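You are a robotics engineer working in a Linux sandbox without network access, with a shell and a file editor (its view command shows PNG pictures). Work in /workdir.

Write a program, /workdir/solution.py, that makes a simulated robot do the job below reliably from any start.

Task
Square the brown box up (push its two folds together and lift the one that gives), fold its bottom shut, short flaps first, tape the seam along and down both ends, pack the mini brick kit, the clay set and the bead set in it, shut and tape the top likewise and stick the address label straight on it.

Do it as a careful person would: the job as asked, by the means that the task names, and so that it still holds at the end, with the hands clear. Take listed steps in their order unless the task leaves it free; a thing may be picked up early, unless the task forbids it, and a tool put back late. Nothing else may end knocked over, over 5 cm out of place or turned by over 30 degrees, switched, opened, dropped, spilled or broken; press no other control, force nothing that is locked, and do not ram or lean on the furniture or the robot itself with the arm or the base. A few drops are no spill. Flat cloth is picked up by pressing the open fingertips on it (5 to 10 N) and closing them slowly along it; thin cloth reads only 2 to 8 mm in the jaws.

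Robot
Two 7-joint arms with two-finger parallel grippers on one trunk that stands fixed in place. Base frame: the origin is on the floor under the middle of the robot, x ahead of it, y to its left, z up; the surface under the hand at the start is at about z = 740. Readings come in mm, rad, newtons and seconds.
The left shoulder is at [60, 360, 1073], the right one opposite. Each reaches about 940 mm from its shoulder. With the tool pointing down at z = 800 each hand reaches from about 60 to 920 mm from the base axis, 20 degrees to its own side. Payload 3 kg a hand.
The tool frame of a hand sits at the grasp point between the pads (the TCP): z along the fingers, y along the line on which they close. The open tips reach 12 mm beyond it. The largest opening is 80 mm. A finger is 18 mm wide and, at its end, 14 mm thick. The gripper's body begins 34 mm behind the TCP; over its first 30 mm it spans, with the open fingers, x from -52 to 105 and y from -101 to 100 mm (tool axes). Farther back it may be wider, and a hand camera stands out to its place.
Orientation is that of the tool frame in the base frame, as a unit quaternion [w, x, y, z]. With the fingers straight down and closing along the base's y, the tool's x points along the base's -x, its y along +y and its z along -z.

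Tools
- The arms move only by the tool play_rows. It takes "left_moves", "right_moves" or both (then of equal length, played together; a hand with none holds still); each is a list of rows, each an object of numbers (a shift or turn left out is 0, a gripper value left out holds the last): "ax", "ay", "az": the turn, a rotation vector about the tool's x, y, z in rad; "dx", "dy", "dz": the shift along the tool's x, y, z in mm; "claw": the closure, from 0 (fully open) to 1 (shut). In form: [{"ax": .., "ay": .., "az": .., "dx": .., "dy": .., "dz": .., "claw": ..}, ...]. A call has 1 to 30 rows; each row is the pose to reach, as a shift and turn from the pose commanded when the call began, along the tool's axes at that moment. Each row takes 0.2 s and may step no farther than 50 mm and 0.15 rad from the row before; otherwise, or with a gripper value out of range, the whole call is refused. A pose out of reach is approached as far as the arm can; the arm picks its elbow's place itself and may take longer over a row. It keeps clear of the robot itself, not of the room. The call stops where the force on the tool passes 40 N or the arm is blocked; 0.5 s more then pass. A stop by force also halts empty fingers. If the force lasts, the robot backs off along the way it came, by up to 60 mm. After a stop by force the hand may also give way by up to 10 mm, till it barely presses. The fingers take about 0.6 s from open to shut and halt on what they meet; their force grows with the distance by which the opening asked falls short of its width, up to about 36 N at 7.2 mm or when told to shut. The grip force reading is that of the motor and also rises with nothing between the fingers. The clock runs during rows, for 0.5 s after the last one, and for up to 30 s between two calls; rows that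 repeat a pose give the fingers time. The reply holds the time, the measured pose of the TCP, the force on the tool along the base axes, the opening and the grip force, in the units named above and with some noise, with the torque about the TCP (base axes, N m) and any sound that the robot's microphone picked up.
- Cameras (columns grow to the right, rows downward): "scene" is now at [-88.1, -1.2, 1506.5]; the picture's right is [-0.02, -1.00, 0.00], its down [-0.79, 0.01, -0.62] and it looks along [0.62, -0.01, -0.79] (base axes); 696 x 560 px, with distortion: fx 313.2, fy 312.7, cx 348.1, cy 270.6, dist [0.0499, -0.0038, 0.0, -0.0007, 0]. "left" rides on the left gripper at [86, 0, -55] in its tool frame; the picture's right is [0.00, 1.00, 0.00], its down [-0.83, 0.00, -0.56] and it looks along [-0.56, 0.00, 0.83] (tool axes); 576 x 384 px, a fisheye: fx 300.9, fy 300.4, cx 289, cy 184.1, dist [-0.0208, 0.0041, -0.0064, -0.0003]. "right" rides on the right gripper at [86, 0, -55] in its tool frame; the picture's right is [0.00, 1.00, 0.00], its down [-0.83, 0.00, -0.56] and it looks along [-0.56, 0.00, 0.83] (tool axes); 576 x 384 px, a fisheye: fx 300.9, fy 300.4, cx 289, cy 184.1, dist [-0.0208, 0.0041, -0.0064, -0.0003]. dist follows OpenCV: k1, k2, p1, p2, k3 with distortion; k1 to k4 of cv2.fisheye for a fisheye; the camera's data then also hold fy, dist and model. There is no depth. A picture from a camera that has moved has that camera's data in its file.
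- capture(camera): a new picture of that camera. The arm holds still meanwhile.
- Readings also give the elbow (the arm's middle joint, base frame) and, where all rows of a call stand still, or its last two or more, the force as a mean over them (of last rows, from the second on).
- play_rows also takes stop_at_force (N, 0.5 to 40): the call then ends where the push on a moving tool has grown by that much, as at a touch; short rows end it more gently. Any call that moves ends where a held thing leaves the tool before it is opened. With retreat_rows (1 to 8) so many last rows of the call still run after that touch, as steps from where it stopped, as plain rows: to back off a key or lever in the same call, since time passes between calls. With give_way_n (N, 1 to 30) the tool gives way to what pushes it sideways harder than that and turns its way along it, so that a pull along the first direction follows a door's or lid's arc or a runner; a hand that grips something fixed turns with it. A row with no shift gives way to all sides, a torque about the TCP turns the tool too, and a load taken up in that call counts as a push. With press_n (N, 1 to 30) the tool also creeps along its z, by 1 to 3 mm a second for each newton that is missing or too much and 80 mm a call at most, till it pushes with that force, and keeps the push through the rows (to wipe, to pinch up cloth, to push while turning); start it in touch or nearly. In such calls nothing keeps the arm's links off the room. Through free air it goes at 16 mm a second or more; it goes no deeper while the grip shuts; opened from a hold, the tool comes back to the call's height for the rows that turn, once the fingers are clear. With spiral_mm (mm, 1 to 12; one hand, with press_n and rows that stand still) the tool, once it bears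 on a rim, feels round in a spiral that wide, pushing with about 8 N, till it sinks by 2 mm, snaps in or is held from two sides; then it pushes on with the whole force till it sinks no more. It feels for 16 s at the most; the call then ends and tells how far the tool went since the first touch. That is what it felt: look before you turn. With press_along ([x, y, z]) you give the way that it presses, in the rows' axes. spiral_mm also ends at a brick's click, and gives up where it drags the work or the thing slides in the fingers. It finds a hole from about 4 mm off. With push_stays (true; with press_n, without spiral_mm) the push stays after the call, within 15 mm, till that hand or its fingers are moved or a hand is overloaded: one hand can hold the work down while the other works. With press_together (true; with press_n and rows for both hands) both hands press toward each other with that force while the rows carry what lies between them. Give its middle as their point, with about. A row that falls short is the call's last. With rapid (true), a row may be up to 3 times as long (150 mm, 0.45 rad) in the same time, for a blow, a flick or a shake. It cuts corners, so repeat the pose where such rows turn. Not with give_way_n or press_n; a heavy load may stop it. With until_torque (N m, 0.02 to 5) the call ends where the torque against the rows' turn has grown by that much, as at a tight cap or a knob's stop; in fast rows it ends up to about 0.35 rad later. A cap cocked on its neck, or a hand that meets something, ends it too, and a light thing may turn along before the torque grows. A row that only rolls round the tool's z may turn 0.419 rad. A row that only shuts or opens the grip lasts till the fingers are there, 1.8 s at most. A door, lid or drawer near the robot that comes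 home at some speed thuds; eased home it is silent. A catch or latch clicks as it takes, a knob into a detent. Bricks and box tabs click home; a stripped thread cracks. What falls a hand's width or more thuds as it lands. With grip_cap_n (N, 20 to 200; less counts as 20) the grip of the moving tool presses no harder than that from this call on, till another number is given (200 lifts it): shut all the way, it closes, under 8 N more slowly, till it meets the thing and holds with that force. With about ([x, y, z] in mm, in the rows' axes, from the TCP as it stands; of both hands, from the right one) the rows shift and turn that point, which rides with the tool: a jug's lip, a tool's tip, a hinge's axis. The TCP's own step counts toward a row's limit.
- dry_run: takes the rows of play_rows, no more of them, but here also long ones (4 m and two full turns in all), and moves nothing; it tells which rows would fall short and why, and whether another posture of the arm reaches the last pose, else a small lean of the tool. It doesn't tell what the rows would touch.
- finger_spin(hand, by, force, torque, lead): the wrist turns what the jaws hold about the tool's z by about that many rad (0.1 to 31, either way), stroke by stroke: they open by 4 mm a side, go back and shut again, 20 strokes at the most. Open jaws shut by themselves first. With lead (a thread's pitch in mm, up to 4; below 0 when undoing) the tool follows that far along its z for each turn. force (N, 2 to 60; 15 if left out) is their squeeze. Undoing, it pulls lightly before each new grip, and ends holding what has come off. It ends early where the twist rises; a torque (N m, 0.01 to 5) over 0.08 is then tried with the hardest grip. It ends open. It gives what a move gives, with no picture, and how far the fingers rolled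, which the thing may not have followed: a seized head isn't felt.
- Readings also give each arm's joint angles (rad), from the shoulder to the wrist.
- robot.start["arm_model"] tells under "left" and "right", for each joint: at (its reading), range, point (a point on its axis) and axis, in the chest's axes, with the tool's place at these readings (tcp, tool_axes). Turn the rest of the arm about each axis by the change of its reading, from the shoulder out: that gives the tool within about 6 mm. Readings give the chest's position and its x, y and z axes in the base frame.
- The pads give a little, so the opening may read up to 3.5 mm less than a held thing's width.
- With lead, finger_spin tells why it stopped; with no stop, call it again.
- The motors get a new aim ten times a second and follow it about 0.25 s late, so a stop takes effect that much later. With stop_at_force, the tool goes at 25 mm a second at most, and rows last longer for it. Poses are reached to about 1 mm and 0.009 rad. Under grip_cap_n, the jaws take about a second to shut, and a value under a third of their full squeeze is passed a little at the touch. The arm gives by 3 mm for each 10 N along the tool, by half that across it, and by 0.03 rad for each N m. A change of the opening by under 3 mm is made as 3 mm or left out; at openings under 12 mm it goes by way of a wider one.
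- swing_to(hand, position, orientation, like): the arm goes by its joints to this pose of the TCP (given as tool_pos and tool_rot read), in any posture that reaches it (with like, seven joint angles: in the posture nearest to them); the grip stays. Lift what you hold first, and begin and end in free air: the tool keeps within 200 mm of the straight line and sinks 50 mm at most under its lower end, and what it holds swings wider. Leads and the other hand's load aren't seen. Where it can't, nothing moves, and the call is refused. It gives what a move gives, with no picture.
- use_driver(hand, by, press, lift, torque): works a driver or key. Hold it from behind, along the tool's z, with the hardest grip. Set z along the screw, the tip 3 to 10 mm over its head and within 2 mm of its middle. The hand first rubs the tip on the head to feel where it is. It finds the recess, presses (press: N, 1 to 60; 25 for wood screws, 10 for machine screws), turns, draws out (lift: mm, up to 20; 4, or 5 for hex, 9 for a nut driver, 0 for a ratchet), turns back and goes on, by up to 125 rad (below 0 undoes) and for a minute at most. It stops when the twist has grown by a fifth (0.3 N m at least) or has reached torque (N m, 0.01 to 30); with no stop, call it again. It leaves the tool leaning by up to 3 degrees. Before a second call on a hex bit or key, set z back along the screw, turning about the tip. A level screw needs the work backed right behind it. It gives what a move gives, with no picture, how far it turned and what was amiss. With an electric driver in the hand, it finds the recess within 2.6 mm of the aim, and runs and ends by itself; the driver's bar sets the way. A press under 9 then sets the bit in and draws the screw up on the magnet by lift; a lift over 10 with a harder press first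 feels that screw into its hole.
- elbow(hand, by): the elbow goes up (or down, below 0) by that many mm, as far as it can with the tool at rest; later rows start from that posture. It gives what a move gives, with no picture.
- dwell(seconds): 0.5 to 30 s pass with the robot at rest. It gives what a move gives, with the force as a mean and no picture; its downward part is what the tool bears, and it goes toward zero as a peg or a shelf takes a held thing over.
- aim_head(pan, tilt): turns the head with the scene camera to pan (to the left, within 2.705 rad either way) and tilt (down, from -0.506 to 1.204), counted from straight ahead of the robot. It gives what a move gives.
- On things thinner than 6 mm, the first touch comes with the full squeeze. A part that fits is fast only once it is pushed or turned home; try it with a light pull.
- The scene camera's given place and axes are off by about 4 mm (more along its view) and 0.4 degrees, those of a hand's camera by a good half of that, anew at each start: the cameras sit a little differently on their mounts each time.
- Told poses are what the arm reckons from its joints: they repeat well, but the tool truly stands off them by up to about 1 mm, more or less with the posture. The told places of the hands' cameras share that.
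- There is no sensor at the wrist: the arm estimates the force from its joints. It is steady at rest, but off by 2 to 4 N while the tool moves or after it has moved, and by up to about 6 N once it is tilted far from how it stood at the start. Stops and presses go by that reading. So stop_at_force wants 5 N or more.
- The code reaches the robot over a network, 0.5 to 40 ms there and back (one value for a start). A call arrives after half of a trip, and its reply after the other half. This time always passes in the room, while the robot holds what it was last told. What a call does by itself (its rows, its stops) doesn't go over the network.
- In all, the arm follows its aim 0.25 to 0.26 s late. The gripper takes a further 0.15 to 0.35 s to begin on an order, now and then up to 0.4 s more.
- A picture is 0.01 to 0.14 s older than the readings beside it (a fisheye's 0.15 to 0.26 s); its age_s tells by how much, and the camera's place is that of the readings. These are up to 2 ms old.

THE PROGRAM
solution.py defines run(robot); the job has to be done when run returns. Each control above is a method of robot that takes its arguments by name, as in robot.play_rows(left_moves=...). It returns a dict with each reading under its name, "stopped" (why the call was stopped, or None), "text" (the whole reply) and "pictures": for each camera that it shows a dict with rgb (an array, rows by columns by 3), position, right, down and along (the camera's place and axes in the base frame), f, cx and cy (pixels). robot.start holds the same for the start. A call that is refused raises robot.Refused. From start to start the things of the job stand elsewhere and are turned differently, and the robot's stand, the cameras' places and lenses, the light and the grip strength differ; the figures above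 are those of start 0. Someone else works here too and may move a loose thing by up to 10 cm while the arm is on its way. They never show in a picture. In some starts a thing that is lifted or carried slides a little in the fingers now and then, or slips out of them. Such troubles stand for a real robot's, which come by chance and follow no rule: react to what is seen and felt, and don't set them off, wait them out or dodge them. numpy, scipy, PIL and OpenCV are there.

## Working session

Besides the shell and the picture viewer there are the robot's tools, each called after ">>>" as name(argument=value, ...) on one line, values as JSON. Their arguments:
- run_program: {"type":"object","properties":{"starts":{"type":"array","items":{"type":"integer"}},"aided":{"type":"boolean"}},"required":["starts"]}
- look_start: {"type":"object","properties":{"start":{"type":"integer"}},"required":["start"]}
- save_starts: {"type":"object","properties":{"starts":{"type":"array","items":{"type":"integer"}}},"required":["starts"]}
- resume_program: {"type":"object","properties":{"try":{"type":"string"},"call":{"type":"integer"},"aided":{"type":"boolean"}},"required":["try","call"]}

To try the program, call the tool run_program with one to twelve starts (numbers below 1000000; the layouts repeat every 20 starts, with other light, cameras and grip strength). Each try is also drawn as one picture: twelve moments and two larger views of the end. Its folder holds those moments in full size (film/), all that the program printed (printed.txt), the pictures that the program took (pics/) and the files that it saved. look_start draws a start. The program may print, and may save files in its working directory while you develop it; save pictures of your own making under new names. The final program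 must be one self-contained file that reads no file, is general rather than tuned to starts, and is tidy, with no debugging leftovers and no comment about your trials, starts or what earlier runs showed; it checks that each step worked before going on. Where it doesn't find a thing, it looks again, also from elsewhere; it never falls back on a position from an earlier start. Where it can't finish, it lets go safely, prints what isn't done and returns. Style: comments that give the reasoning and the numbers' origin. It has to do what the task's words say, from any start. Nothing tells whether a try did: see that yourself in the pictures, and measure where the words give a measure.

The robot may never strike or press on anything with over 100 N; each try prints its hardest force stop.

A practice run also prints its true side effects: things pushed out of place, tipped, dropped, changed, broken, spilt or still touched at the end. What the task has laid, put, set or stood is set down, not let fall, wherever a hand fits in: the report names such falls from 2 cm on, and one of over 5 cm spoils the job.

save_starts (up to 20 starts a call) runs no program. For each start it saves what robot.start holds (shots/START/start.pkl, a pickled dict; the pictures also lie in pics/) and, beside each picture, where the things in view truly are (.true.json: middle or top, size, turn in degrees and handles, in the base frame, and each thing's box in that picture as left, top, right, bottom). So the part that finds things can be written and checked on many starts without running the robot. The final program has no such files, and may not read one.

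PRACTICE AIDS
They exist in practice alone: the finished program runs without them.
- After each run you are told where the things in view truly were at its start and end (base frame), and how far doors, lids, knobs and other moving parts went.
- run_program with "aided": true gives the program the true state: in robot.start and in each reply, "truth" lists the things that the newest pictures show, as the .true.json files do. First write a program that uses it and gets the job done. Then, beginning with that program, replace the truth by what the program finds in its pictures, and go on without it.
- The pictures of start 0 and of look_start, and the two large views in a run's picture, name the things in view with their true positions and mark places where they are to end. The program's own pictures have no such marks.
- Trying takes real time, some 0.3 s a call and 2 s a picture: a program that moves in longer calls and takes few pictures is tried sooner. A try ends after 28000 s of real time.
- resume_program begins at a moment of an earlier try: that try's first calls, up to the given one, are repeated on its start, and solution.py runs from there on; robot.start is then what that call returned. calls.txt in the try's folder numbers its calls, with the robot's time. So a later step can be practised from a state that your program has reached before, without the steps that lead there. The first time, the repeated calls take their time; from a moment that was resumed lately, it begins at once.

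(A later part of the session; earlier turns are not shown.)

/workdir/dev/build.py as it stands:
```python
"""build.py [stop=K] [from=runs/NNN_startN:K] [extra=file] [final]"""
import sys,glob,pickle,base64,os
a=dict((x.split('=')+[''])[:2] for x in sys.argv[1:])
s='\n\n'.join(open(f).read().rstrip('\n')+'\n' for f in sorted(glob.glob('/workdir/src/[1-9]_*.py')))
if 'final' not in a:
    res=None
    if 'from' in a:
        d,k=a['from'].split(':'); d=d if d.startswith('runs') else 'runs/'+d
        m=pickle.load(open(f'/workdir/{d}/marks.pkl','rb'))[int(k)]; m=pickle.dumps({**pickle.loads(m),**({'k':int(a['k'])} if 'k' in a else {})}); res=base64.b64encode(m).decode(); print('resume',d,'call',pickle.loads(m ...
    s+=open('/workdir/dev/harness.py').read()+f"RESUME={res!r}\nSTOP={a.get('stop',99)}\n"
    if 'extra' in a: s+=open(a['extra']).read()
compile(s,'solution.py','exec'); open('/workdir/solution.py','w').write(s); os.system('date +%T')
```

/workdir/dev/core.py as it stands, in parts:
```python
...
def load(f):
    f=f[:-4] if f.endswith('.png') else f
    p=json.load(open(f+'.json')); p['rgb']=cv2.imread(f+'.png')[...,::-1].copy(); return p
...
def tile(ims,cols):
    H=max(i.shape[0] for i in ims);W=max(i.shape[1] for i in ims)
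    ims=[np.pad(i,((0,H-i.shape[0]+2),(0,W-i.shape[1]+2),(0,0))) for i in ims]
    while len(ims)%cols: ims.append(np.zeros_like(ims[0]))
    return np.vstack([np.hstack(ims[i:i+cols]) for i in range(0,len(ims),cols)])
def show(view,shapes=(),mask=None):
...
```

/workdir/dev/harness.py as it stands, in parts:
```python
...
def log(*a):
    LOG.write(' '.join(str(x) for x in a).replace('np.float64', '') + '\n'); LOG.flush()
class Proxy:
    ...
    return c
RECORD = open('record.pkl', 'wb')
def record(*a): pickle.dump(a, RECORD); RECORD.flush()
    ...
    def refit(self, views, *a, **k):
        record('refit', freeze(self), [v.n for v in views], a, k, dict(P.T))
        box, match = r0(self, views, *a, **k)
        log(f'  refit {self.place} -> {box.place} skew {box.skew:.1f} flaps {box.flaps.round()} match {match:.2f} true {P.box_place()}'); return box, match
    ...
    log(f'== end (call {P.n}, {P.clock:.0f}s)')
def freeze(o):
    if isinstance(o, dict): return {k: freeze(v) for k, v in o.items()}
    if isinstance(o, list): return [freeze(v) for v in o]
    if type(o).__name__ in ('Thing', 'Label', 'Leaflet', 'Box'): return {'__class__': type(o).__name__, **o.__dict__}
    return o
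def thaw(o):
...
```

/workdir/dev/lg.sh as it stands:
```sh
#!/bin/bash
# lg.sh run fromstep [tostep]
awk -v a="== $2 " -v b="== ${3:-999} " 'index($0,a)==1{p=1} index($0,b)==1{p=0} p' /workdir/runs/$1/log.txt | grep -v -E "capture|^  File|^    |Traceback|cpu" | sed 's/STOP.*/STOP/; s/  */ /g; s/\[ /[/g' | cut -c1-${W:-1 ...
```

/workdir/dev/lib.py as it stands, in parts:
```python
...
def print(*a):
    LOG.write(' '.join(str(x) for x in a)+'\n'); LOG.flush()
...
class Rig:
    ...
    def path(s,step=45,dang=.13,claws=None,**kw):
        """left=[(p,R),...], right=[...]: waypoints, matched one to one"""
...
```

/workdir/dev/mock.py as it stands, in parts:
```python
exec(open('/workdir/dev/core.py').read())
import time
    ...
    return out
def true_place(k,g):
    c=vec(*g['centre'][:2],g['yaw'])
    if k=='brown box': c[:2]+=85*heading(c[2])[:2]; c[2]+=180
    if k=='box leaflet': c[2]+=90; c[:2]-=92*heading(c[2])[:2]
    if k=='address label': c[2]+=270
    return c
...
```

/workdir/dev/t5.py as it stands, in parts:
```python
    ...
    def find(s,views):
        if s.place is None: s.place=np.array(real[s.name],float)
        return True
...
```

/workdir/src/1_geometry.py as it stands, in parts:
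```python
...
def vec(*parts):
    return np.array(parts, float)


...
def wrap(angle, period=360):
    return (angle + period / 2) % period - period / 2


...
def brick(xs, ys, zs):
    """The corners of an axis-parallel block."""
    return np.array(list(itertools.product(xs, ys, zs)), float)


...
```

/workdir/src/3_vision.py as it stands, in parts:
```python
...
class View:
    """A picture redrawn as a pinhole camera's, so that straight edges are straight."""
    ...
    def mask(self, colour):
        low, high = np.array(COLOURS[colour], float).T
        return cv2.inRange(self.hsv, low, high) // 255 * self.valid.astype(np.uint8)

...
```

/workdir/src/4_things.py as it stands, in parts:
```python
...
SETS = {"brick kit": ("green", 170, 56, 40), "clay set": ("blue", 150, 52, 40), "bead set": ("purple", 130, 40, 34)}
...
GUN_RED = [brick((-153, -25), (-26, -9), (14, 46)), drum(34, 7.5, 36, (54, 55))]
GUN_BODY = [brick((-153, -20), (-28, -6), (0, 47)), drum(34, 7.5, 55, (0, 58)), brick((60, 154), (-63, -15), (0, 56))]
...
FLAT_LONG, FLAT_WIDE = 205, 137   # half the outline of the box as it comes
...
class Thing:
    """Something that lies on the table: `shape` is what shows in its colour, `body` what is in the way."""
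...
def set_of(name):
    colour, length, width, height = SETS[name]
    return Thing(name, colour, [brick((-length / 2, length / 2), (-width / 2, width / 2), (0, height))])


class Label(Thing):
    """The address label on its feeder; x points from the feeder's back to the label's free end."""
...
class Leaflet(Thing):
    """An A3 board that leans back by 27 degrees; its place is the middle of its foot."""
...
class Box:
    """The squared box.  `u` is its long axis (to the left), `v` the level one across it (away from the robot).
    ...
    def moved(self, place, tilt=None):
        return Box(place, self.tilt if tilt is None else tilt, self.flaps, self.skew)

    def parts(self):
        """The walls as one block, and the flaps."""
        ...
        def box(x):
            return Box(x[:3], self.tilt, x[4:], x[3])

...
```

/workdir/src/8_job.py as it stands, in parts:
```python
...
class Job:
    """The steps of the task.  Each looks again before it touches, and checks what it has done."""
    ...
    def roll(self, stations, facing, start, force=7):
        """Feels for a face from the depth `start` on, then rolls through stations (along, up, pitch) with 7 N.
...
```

View /workdir/m2.png

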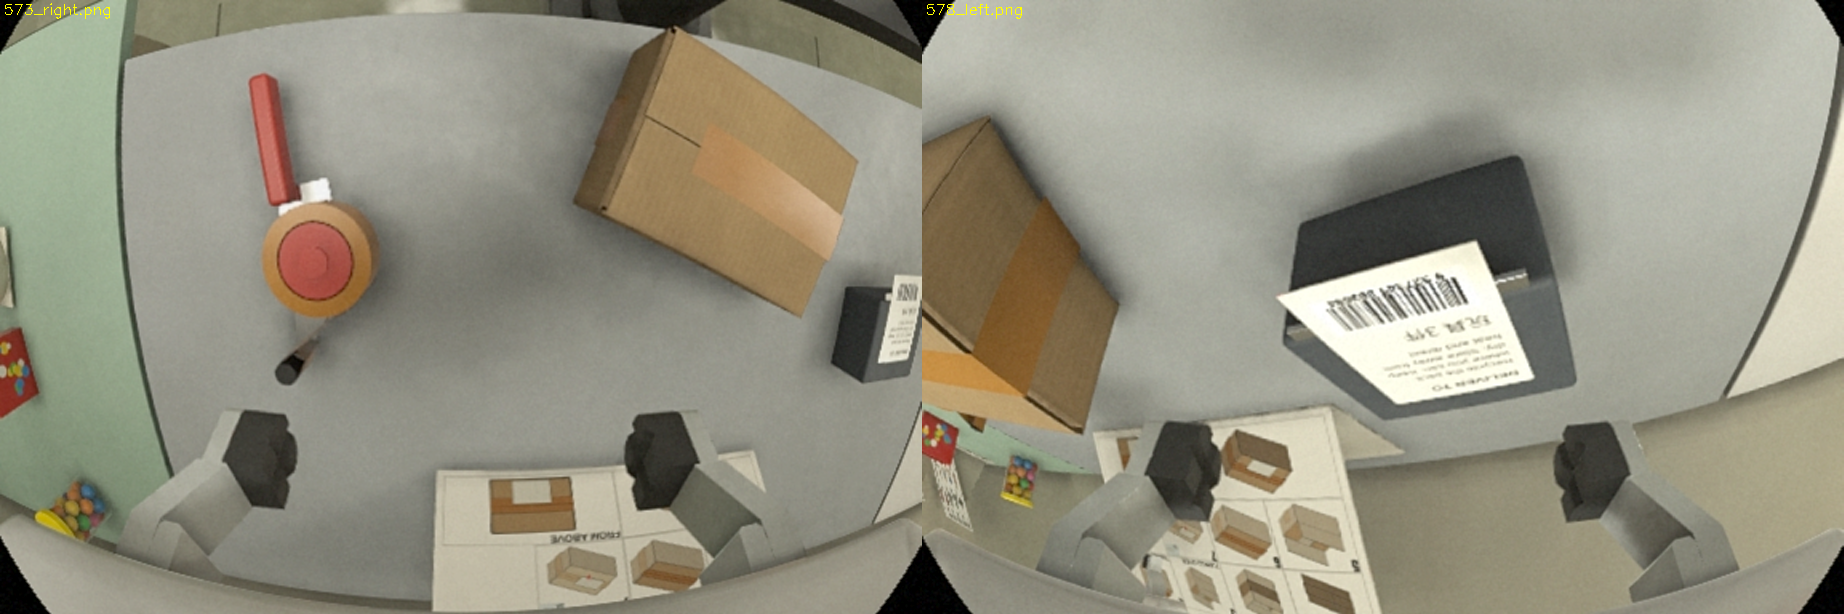

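View /workdir/m.png

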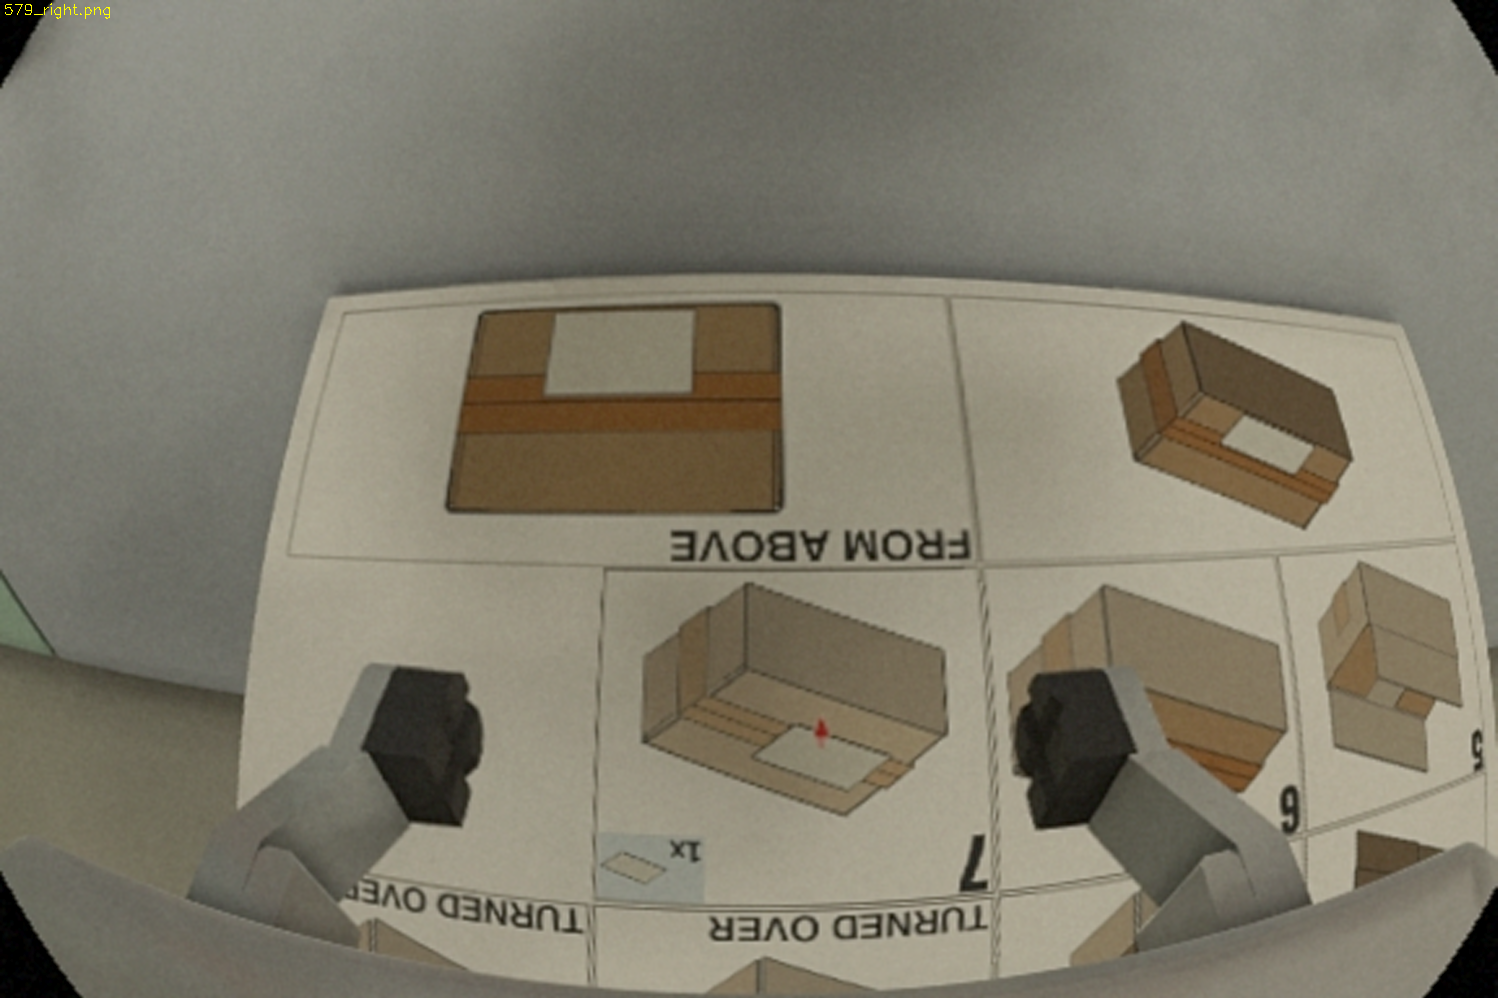

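```bash
cd /workdir; cat > dev/x4.py <<'E'
def _finish(self):
    rig=self.rig; box=self.box; log('box',box.place)
    self.box=box.moved(box.place+np.r_[box.v[:2]*OFF,0])
    touch = self.roll([(along, 0, np.interp(along, (-96, 118), (68, 40))) for along in np.linspace(-96, 118, 13)], 90, self.touch + 2, FORCE)
Job.finish_tape=_finish
OFF,FORCE=0,14
E
python dev/build.py from=033_start7:25 stop=26 extra=dev/x4.py
```

```text
22:31:43
resume runs/033_start7 call 441
```

>>> resume_program(try="runs/033_start7", call=441)

```text
start 7: the program ran to its end; ended at 594 s after 14 calls; force stops 0; side effects: order box back top is still touched; order gun is still touched; picture: runs/035_start7/film.png
truly, at the start (base frame, mm): brown box middle [470.0, -155.0, 742.0], turned -90.0 degrees; mini brick kit middle [314.0, 197.0, 760.0], turned 87.0 degrees; brown box inside top [425.0, -155.0, 828.0], turned -90.0 degrees; clay set middle [426.0, 196.0, 760.0], turned -67.0 degrees; bead set middle [692.0, -53.0, 757.0], turned 8.0 degrees; address label middle [570.0, 120.0, 815.0], turned -90.0 degrees; label feeder middle [596.0, 120.0, 777.0], turned -90.0 degrees; brown box back top flap middle [564.0, -325.0, 752.0], turned to 0.0 degrees (shut 90.0, open 0.0); brown box front top flap middle [564.0, -155.0, 742.0], turned to 0.0 degrees (shut 90.0, open 0.0); brown box left top flap middle [560.0, -120.0, 749.0], turned to 0.0 degrees (shut 90.0, open 0.0); brown box back wall middle [470.0, -325.0, 752.0], turned to 178.0 degrees (shut 90.0, open 0.0); brown box left wall middle [470.0, -120.0, 749.0], turned to 2.0 degrees (shut 90.0, open 0.0); brown box back bottom flap middle [376.0, -325.0, 752.0], turned to 0.0 degrees (shut 90.0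, open 0.0); brown box front bottom flap middle [376.0, -155.0, 742.0], turned to 0.0 degrees (shut 90.0, open 0.0); brown box left bottom flap middle [380.0, -120.0, 749.0], turned to 0.0 degrees (shut 90.0, open 0.0); box leaflet middle [869.0, -260.0, 873.0], turned -90.0 degrees
truly, at the end (base frame, mm): address label middle [570.0, 120.0, 815.0], turned -90.0 degrees; brown box back top flap middle [388.0, -173.0, 843.0], turned to 90.3 degrees (shut 90.0, open 0.0); brown box back wall middle [348.0, -157.0, 792.0], turned to 90.4 degrees (shut 90.0, open 0.0); red tape gun middle [331.0, -354.0, 975.0], turned 62.0 degrees; brown box left top flap middle [458.0, -116.0, 839.0], turned to 90.0 degrees (shut 90.0, open 0.0); brown box front top flap middle [469.0, -205.0, 843.0], turned to 90.3 degrees (shut 90.0, open 0.0); brown box right top flap middle [399.0, -262.0, 839.0], turned to 90.0 degrees (shut 90.0, open 0.0); brown box back bottom flap middle [388.0, -173.0, 742.0], turned to 90.0 degrees (shut 90.0, open 0.0); brown box right wall middle [383.0, -302.0, 792.0], turned to 89.6 degrees (shut 90.0, open 0.0); label feeder middle [596.0, 120.0, 777.0], turned -90.0 degrees
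truly, parts that move: brown box back top flap turns from 90 (shut) to 0 (open) degrees: 0 at the start, 0 to 90.3 on the way, 90.3 at the end; brown box front top flap turns from 90 (shut) to 0 (open) degrees: 0 at the start, 0 to 90.3 on the way, 90.3 at the end; brown box left top flap turns from 90 (shut) to 0 (open) degrees: 0 at the start, 0 to 90 on the way, 90 at the end; brown box back wall turns from 90 (shut) to 0 (open) degrees: 178 at the start, 90.3 to 178 on the way, 90.4 at the end; brown box left wall turns from 90 (shut) to 0 (open) degrees: 2 at the start, 2 to 2 on the way, 2 at the end; brown box back bottom flap turns from 90 (shut) to 0 (open) degrees: 0 at the start, 0 to 90 on the way, 90 at the end; brown box front bottom flap turns from 90 (shut) to 0 (open) degrees: 0 at the start, 0 to 0 on the way, 0 at the end; brown box left bottom flap turns from 90 (shut) to 0 (open) degrees: 0 at the start, 0 to 0 on the way, 0 at the end
reached 26 at 594s
```

```bash
cd /workdir; W=200 dev/lg.sh 035_start7 25 | grep -v refit | sed 's/L\[[^]]*\] F\[[^]]*\] w80//'; sed -i 's/^OFF,FORCE=.*/OFF,FORCE=4,9/' dev/x4.py; python dev/build.py from=033_start7:25 stop=26 extra=dev/x4.py
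```

```text
== 25 tape the top's seam (call 441, 579s)
box [419.3 -187.4 62.1]
 #442 580s roll  R[446 -136 1042] F[0 0 2] w22 T[0.7 0.1 -0.5] box[509 -221 792] y-112 w90 b90,90,90,90 t90,90,90,90 
 #443 580s roll  R[446 -136 1042] F[0 -2 8] w22 T[0.6 0.1 -0.6] 
 #444 582s roll  R[435 -158 1040] F[1 1 4] w22 T[1. -0.1 -0.5] | heard: rip 
 #445 583s roll  R[422 -180 1038] F[0 0 5] w22 T[1.1 0. -0.5] | heard: rip 
 #446 584s roll  R[411 -202 1034] F[-1 1 4] w22 T[1.2 -0.1 -0.5] | heard: rip 
 #447 585s roll  R[399 -224 1030] F[2 1 6] w22 T[1.4 -0.2 -0.3] | heard: rip 
 #448 586s roll  R[387 -246 1027] F[0 -1 3] w22 T[1.4 -0.1 -0.6] | heard: rip 
 #449 587s roll  R[376 -268 1022] F[1 1 4] w22 T[1.2 -0.2 -0.4] 
 #450 588s roll  R[364 -291 1017] F[1 0 4] w22 T[1.4 -0.2 -0.4] | heard: rip 
 #451 589s roll  R[353 -312 1012] F[0 1 3] w23 T[1.4 -0.2 -0.4] | heard: rip 
 #452 590s roll  R[342 -334 1006] F[0 1 2] w23 T[1.4 -0.1 -0.4] | heard: rip 
 #453 592s roll  R[330 -356 1000] F[0 0 1] w23 T[1.5 -0.2 -0.6] 
 #454 593s roll  R[318 -376 994] F[0 0 1] w23 T[1.4 -0.1 -0.6] 
 #455 594s roll  R[308 -398 987] F[0 0 1] w23 T[1.5 -0.2 -0.5] 
== end (call 455, 594s)
22:33:13
resume runs/033_start7 call 441
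```

>>> resume_program(try="runs/033_start7", call=441)

```text
start 7: the program ran to its end; ended at 594 s after 14 calls; force stops 0; side effects: order box back top is still touched; order gun is still touched; picture: runs/036_start7/film.png
truly, at the start (base frame, mm): brown box middle [470.0, -155.0, 742.0], turned -90.0 degrees; mini brick kit middle [314.0, 197.0, 760.0], turned 87.0 degrees; brown box inside top [425.0, -155.0, 828.0], turned -90.0 degrees; clay set middle [426.0, 196.0, 760.0], turned -67.0 degrees; bead set middle [692.0, -53.0, 757.0], turned 8.0 degrees; address label middle [570.0, 120.0, 815.0], turned -90.0 degrees; label feeder middle [596.0, 120.0, 777.0], turned -90.0 degrees; brown box back top flap middle [564.0, -325.0, 752.0], turned to 0.0 degrees (shut 90.0, open 0.0); brown box front top flap middle [564.0, -155.0, 742.0], turned to 0.0 degrees (shut 90.0, open 0.0); brown box left top flap middle [560.0, -120.0, 749.0], turned to 0.0 degrees (shut 90.0, open 0.0); brown box back wall middle [470.0, -325.0, 752.0], turned to 178.0 degrees (shut 90.0, open 0.0); brown box left wall middle [470.0, -120.0, 749.0], turned to 2.0 degrees (shut 90.0, open 0.0); brown box back bottom flap middle [376.0, -325.0, 752.0], turned to 0.0 degrees (shut 90.0, open 0.0); brown box front bottom flap middle [376.0, -155.0, 742.0], turned to 0.0 degrees (shut 90.0, open 0.0); brown box left bottom flap middle [380.0, -120.0, 749.0], turned to 0.0 degrees (shut 90.0, open 0.0); box leaflet middle [869.0, -260.0, 873.0], turned -90.0 degrees
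truly, at the end (base frame, mm): address label middle [570.0, 120.0, 815.0], turned -90.0 degrees; brown box back top flap middle [388.0, -173.0, 843.0], turned to 90.3 degrees (shut 90.0, open 0.0); brown box back wall middle [348.0, -157.0, 792.0], turned to 90.4 degrees (shut 90.0, open 0.0); red tape gun middle [334.0, -357.0, 981.0], turned 63.0 degrees; brown box left top flap middle [458.0, -116.0, 839.0], turned to 90.0 degrees (shut 90.0, open 0.0); brown box front top flap middle [469.0, -205.0, 843.0], turned to 90.3 degrees (shut 90.0, open 0.0); brown box right top flap middle [399.0, -262.0, 839.0], turned to 90.0 degrees (shut 90.0, open 0.0); brown box back bottom flap middle [388.0, -173.0, 742.0], turned to 90.0 degrees (shut 90.0, open 0.0); brown box right wall middle [383.0, -302.0, 792.0], turned to 89.6 degrees (shut 90.0, open 0.0); label feeder middle [596.0, 120.0, 777.0], turned -90.0 degrees
truly, parts that move: brown box back top flap turns from 90 (shut) to 0 (open) degrees: 0 at the start, 0 to 90.3 on the way, 90.3 at the end; brown box front top flap turns from 90 (shut) to 0 (open) degrees: 0 at the start, 0 to 90.3 on the way, 90.3 at the end; brown box left top flap turns from 90 (shut) to 0 (open) degrees: 0 at the start, 0 to 90 on the way, 90 at the end; brown box back wall turns from 90 (shut) to 0 (open) degrees: 178 at the start, 90.3 to 178 on the way, 90.4 at the end; brown box left wall turns from 90 (shut) to 0 (open) degrees: 2 at the start, 2 to 2 on the way, 2 at the end; brown box back bottom flap turns from 90 (shut) to 0 (open) degrees: 0 at the start, 0 to 90 on the way, 90 at the end; brown box front bottom flap turns from 90 (shut) to 0 (open) degrees: 0 at the start, 0 to 0 on the way, 0 at the end; brown box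 left bottom flap turns from 90 (shut) to 0 (open) degrees: 0 at the start, 0 to 0 on the way, 0 at the end
reached 26 at 594s
```

```bash
cd /workdir; W=200 dev/lg.sh 036_start7 25 | grep -v refit | sed 's/L\[[^]]*\] F\[[^]]*\] w80//'
```

```text
== 25 tape the top's seam (call 441, 579s)
box [419.3 -187.4 62.1]
 #442 580s roll  R[449 -137 1043] F[-2 0 2] w22 T[0.5 0.2 -0.5] | heard: rip box[509 -221 792] y-112 w90 b90,90,90,90 t90,90,90,90 
 #443 580s roll  R[449 -137 1043] F[-1 0 2] w22 T[0.5 0.2 -0.5] 
 #444 582s roll  R[438 -160 1041] F[0 0 0] w22 T[0.7 0.1 -0.5] 
 #445 583s roll  R[426 -182 1038] F[1 -1 2] w22 T[0.8 0.1 -0.5] | heard: rip 
 #446 584s roll  R[414 -204 1036] F[0 0 0] w22 T[0.8 0.1 -0.5] | heard: rip 
 #447 585s roll  R[403 -227 1033] F[0 -2 4] w22 T[0.9 -0.1 -0.5] | heard: rip 
 #448 586s roll  R[391 -249 1029] F[0 -2 2] w22 T[1.1 -0. -0.6] | heard: rip 
 #449 587s roll  R[379 -270 1025] F[0 1 0] w22 T[0.9 0. -0.4] | heard: rip 
 #450 588s roll  R[368 -292 1021] F[1 0 3] w22 T[1.1 -0.2 -0.5] | heard: rip 
 #451 589s roll  R[356 -315 1017] F[1 0 0] w22 T[1.1 -0.1 -0.4] | heard: rip 
 #452 590s roll  R[345 -336 1012] F[0 1 0] w22 T[1.2 0. -0.4] 
 #453 592s roll  R[334 -357 1007] F[0 1 1] w22 T[1.3 -0.1 -0.4] | heard: rip 
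 #454 593s roll  R[322 -378 1002] F[0 0 1] w22 T[1.3 -0.1 -0.5] | heard: rip 
 #455 594s roll  R[311 -400 996] F[0 0 0] w22 T[1.2 -0.1 -0.6] 
== end (call 455, 594s)
```

```bash
cd /workdir; cat dev/t7.py; python - <<'E'
import pickle
f=open('runs/033_start7/record.pkl','rb')
while True:
    try: a=pickle.load(f)
    except EOFError: break
    if a[0]=='view': print('view',a[1],a[2].keys() if a[1]==375 else '')
E
```

```text
exec(open('/workdir/dev/t3.py').read().split("if __name__")[0])
L,th=world(7); rig=Rig(Mock(7)); T=list(th.values()); AL,AR=rig.arms['left'],rig.arms['right']
def hold(box,yaw,tip,along):
    y=box.u*cosd(yaw)-box.v*sind(yaw); z=lean(np.cross(y,Z),tip)[:,2]
    return put(box.top+box.u*along,np.column_stack([np.cross(y,z),y,z]),HEEL)
def rights(box,gun,grasp):
    take=grasp_at(gun,grasp)
    run=[gun_pose(box,grasp,*s) for s in((-185,110,90),(-165,-55,92),(-135,-55,92),(-135,0,90),(-62,12,80),(123,12,42),(135,0,35),(135,-60,30),(150,-60,60),(170,80,55))]
    pre=[raised(take,1130),take,raised(take,run[0][0][2])]
    a=subdivide({'r':pre+run[:5]},40,.14)['r']; b=subdivide({'r':run[4:]},40,.14)['r']
    q=AR.postures(a[0],200); e,Q=AR.follow(q,a+b); k=e>.1
    Q=Q[:,k]; C,r=AR.balls(Q[:len(a)].reshape(-1,7)); C=C.reshape(len(a),-1,len(r),3)
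    return e[k],Q,(C,r)
if __name__=='__main__':
  for tilt in(180,0):
   for pl in((415,-190,68),(430,-130,68),(460,-190,68),(460,-190,55),(430,-250,75)):
    box=Box(pl,tilt); o=f'{tilt} {pl}'
    for gp in(0,20):
        e,Q,B=rights(box,T[4].place,(GUN_GRIP,lean(X,gp))); o+=f' | gp{gp} n{len(e)}'
        if not len(e): continue
        for yaw,tip,along in((20,30,-58),(20,38,-58),(-20,30,-52),(-20,38,-52)):
            q=AL.postures(hold(box,yaw,tip,along)); el,_=AL.follow(q,[hold(box,yaw,tip,along)]); q=q[el>.15]; c,r=AL.balls(q)
            g=gaps((np.broadcast_to(c,(len(B[0]),*c.shape)),r),B).max(0); o+=f' {g.max():.0f}/{(g>45).sum()}'
    print(o,flush=True)
view 375 dict_keys(['position', 'right', 'down', 'along', 'f', 'cx', 'cy', 'fy', 'dist', 'model', 'age_s'])
view 376 
view 377 
view 403 
view 404 
view 405 
view 410 
view 482 
view 485 
```

```bash
cd /workdir; cat > dev/rec.py <<'E'
exec(open('/workdir/dev/core.py').read())
H=open('/workdir/dev/harness.py').read(); exec(H[H.index('def freeze'):])
def records(run):
    f=open(f'/workdir/runs/{run}/record.pkl','rb'); out=[]
    while True:
        try: out.append(pickle.load(f))
        except EOFError: break
    return out
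class Rec:
    def __init__(s,run):
        s.run=run; s.R=records(run); s.meta={a[1]:a for a in s.R if a[0]=='view'}; s.cache={}
        files=sorted(glob.glob(f'/workdir/runs/{run}/pics/*.png'),key=lambda f:int(os.path.basename(f).split('_')[0]))
        s.files={}; ks=[k for k in s.meta]
        for k in ks:
            for f in files:
                if f not in s.files.values() and np.allclose(json.load(open(f[:-4]+'.json'))['position'],s.meta[k][2]['position'],atol=.06): s.files[k]=f; break
    def view(s,n):
        if n not in s.cache:
            _,_,pic,balls,cast=s.meta[n]; pic=dict(pic,rgb=cv2.imread(s.files[n])[...,::-1].copy()); s.cache[n]=View(pic,balls,cast); s.cache[n].cam=s.files[n].split('_')[-1][:-4]
        return s.cache[n]
def true_box(T):
    if 'brown box back wall' not in T: return None
    a,b=np.array(T['brown box']['centre']),np.array(T['brown box back wall']['centre']); c=(a+b)/2
    return vec(c[0],c[1],wrap(T['brown box']['yaw']-90,180)+90)
E
cat > dev/v1.py <<'E'
exec(open('/workdir/dev/rec.py').read())
r=Rec(sys.argv[1]); ims=[]; seen=set()
for a in r.R:
    if a[0]=='refit' and tuple(a[2]) not in seen and (len(sys.argv)<3 or a[2][0] in eval(sys.argv[2])):
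        seen.add(tuple(a[2])); box=thaw(a[1]); t=true_box(a[5]); vs=[r.view(n) for n in a[2]]; b,m=box.refit(vs,*a[3],**a[4]); print(a[2],box.place,b.place,t,round(m,2))
        for v in vs: ims.append(show(v,[Box(t,box.tilt,box.flaps).parts()],v.mask('brown'))[40:520,100:740])
cv2.imwrite('/workdir/m.png',tile(ims,3))
E
python dev/v1.py 033_start7
```

```text
[375, 376, 377] [ 427.1 -190.6   68. ] [ 423.8 -190.1   65.6] [ 429. -189.   68.] 0.54
[403, 404, 405] [ 423.8 -190.1   65.6] [ 419.3 -187.4   62.1] [ 428.5 -188.    68. ] 0.0
```

View /workdir/m.png

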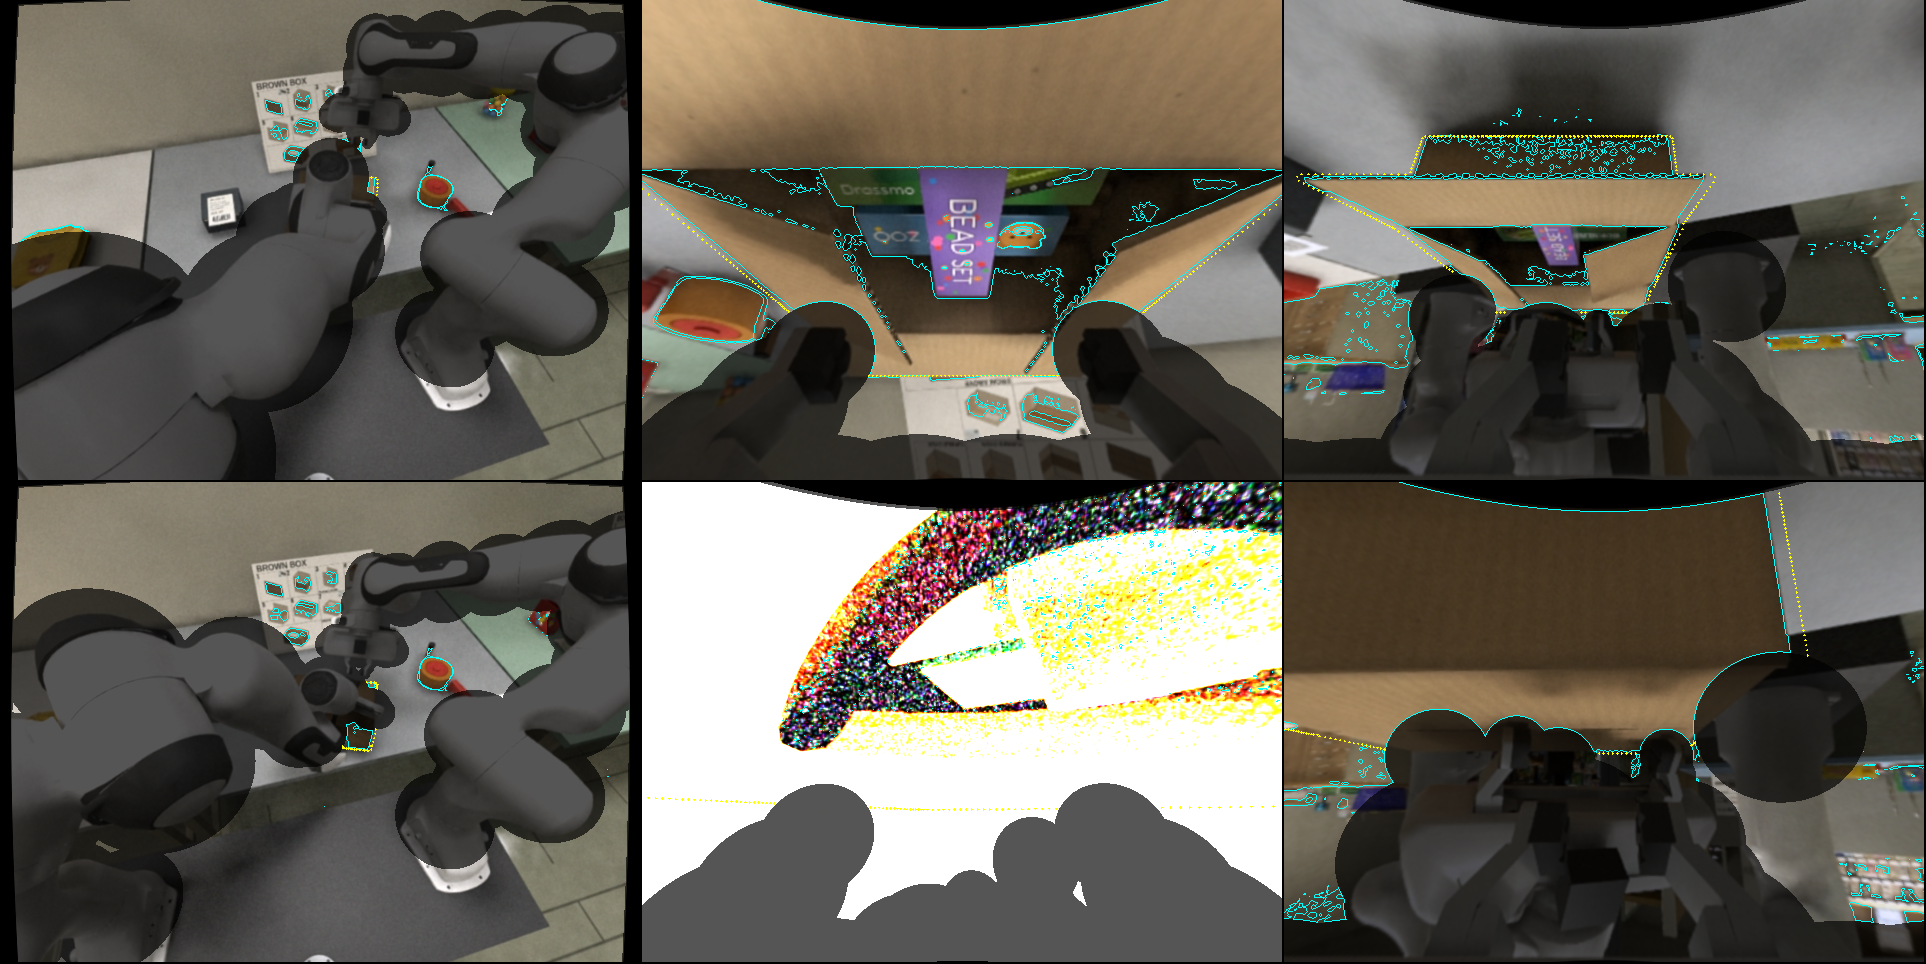

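```bash
cd /workdir; cat > dev/v2.py <<'E'
exec(open('/workdir/dev/rec.py').read())
TN={'brown box': 'brown box', 'brick kit': 'mini brick kit', 'tape gun': 'red tape gun', 'leaflet': 'box leaflet'}
exec(H[H.index('def true_place'):H.index('RECORD =')])
def mk(n): return Label() if n=='address label' else Leaflet() if n=='leaflet' else set_of(n) if n in SETS else Thing(n,'red',GUN_RED,GUN_BODY) if n=='tape gun' else Job.__init__ and Thing("brown box", "brown", [brick((-FLAT_LONG, FLAT_LONG), (-FLAT_WIDE, FLAT_WIDE), (0, 9))])
for run in sys.argv[2:]:
    r=Rec(run); seen=set(); print('==',run)
    for a in r.R:
        if a[0]=='refit' and 'b' in sys.argv[1] and tuple(a[2]) not in seen:
            seen.add(tuple(a[2])); box=thaw(a[1]); t=true_box(a[5])
            if t is None: continue
            vs=[r.view(n) for n in a[2]]; b,m=box.refit(vs,*a[3],**a[4])[:2]; e=b.place-t; e[2]=wrap(e[2],180); e0=box.place-t; e0[2]=wrap(e0[2],180)
            print(a[2][0],box.tilt,'prior',e0,'err',e,round(m,2),'skew %.1f'%b.skew,[int(v.eye[2]) for v in vs])
        if a[0]=='find' and 'f' in sys.argv[1]:
            t=mk(a[1]); t.place=a[2]; ok=t.find([r.view(n) for n in a[3]]); k=TN.get(a[1],a[1])
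            e=t.place-true_place(k,a[4][k]) if ok and k in a[4] else None
            if e is not None: e[2]=wrap(e[2],180)
            print(a[3],a[1],ok,e)
E
ls runs/*/record.pkl | tr '\n' ' '; OMP_NUM_THREADS=1 python dev/v2.py b 025_start7 029_start7 030_start7 024_start0 2>&1 | tail -40
```

```text
runs/024_start0/record.pkl runs/024_start7/record.pkl runs/025_start7/record.pkl runs/026_start7/record.pkl runs/027_start7/record.pkl runs/028_start7/record.pkl runs/029_start7/record.pkl runs/030_start7/record.pkl runs/031_start7/record.pkl runs/032_start7/record.pkl runs/033_start7/record.pkl runs/034_start7/record.pkl runs/035_start7/record.pkl runs/036_start7/record.pkl == 025_start7
36 90 prior [1.  4.1 1.2] err [0.1 0.4 0.1] 0.9 skew 0.7 [1503, 1039, 1065]
44 90 prior [0.1 0.4 0.1] err [1.4 1.8 0.8] 0.73 skew 1.3 [1503, 959, 960]
65 180 prior [0.5 0.  0. ] err [-3.3  3.9 -0.7] 0.75 skew -0.4 [1503, 995, 995]
73 180 prior [-3.3  3.9 -0.7] err [-1.   0.1 -0. ] 0.73 skew 0.4 [1503, 1115, 1115]
85 180 prior [-0.  -0.4 -0. ] err [ 0.6 -3.9  0.7] 0.63 skew 3.6 [1503, 1033, 1032]
== 029_start7
== 030_start7
210 180 prior [-1.9 -2.3  0.3] err [-2.9  3.3 -0.4] 0.76 skew -0.2 [1503, 995, 995]
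233 90 prior [2. 0. 0.] err [2.7 3.3 0.5] 0.75 skew 0.9 [1503, 960, 960]
242 90 prior [2.7 3.3 0.5] err [ 1.1  3.3 -0.7] 0.68 skew 0.1 [1503, 977, 976]
262 0 prior [-2.3 -0.2 -0.5] err [ 2.4 -0.5  0.6] 0.59 skew 1.3 [1503, 915, 915]
270 0 prior [ 2.4 -0.5  0.6] err [ 0.7  0.3 -0.5] 0.67 skew 1.7 [1503, 1045, 1200]
283 0 prior [0. 0. 0.] err [-0.2  0.3 -0. ] 0.83 skew 0.3 [1503, 1058, 1057]
289 0 prior [ 0.8  1.8 -0. ] err [-0.4  0.3 -0. ] 0.55 skew 0.1 [1503, 971, 970]
312 0 prior [-0.4  0.3 -0. ] err [-2.2  1.8 -0.7] 0.83 skew 0.2 [1503, 968, 1210]
335 0 prior [-1.7  1.8 -0.7] err [-3.   1.5 -0.3] 0.95 skew 0.6 [1503, 969, 1210]
363 0 prior [-3.   1.5 -0.3] err [-1.4  0.9  0. ] 0.71 skew -1.1 [1503, 1033, 1032]
== 024_start0
```

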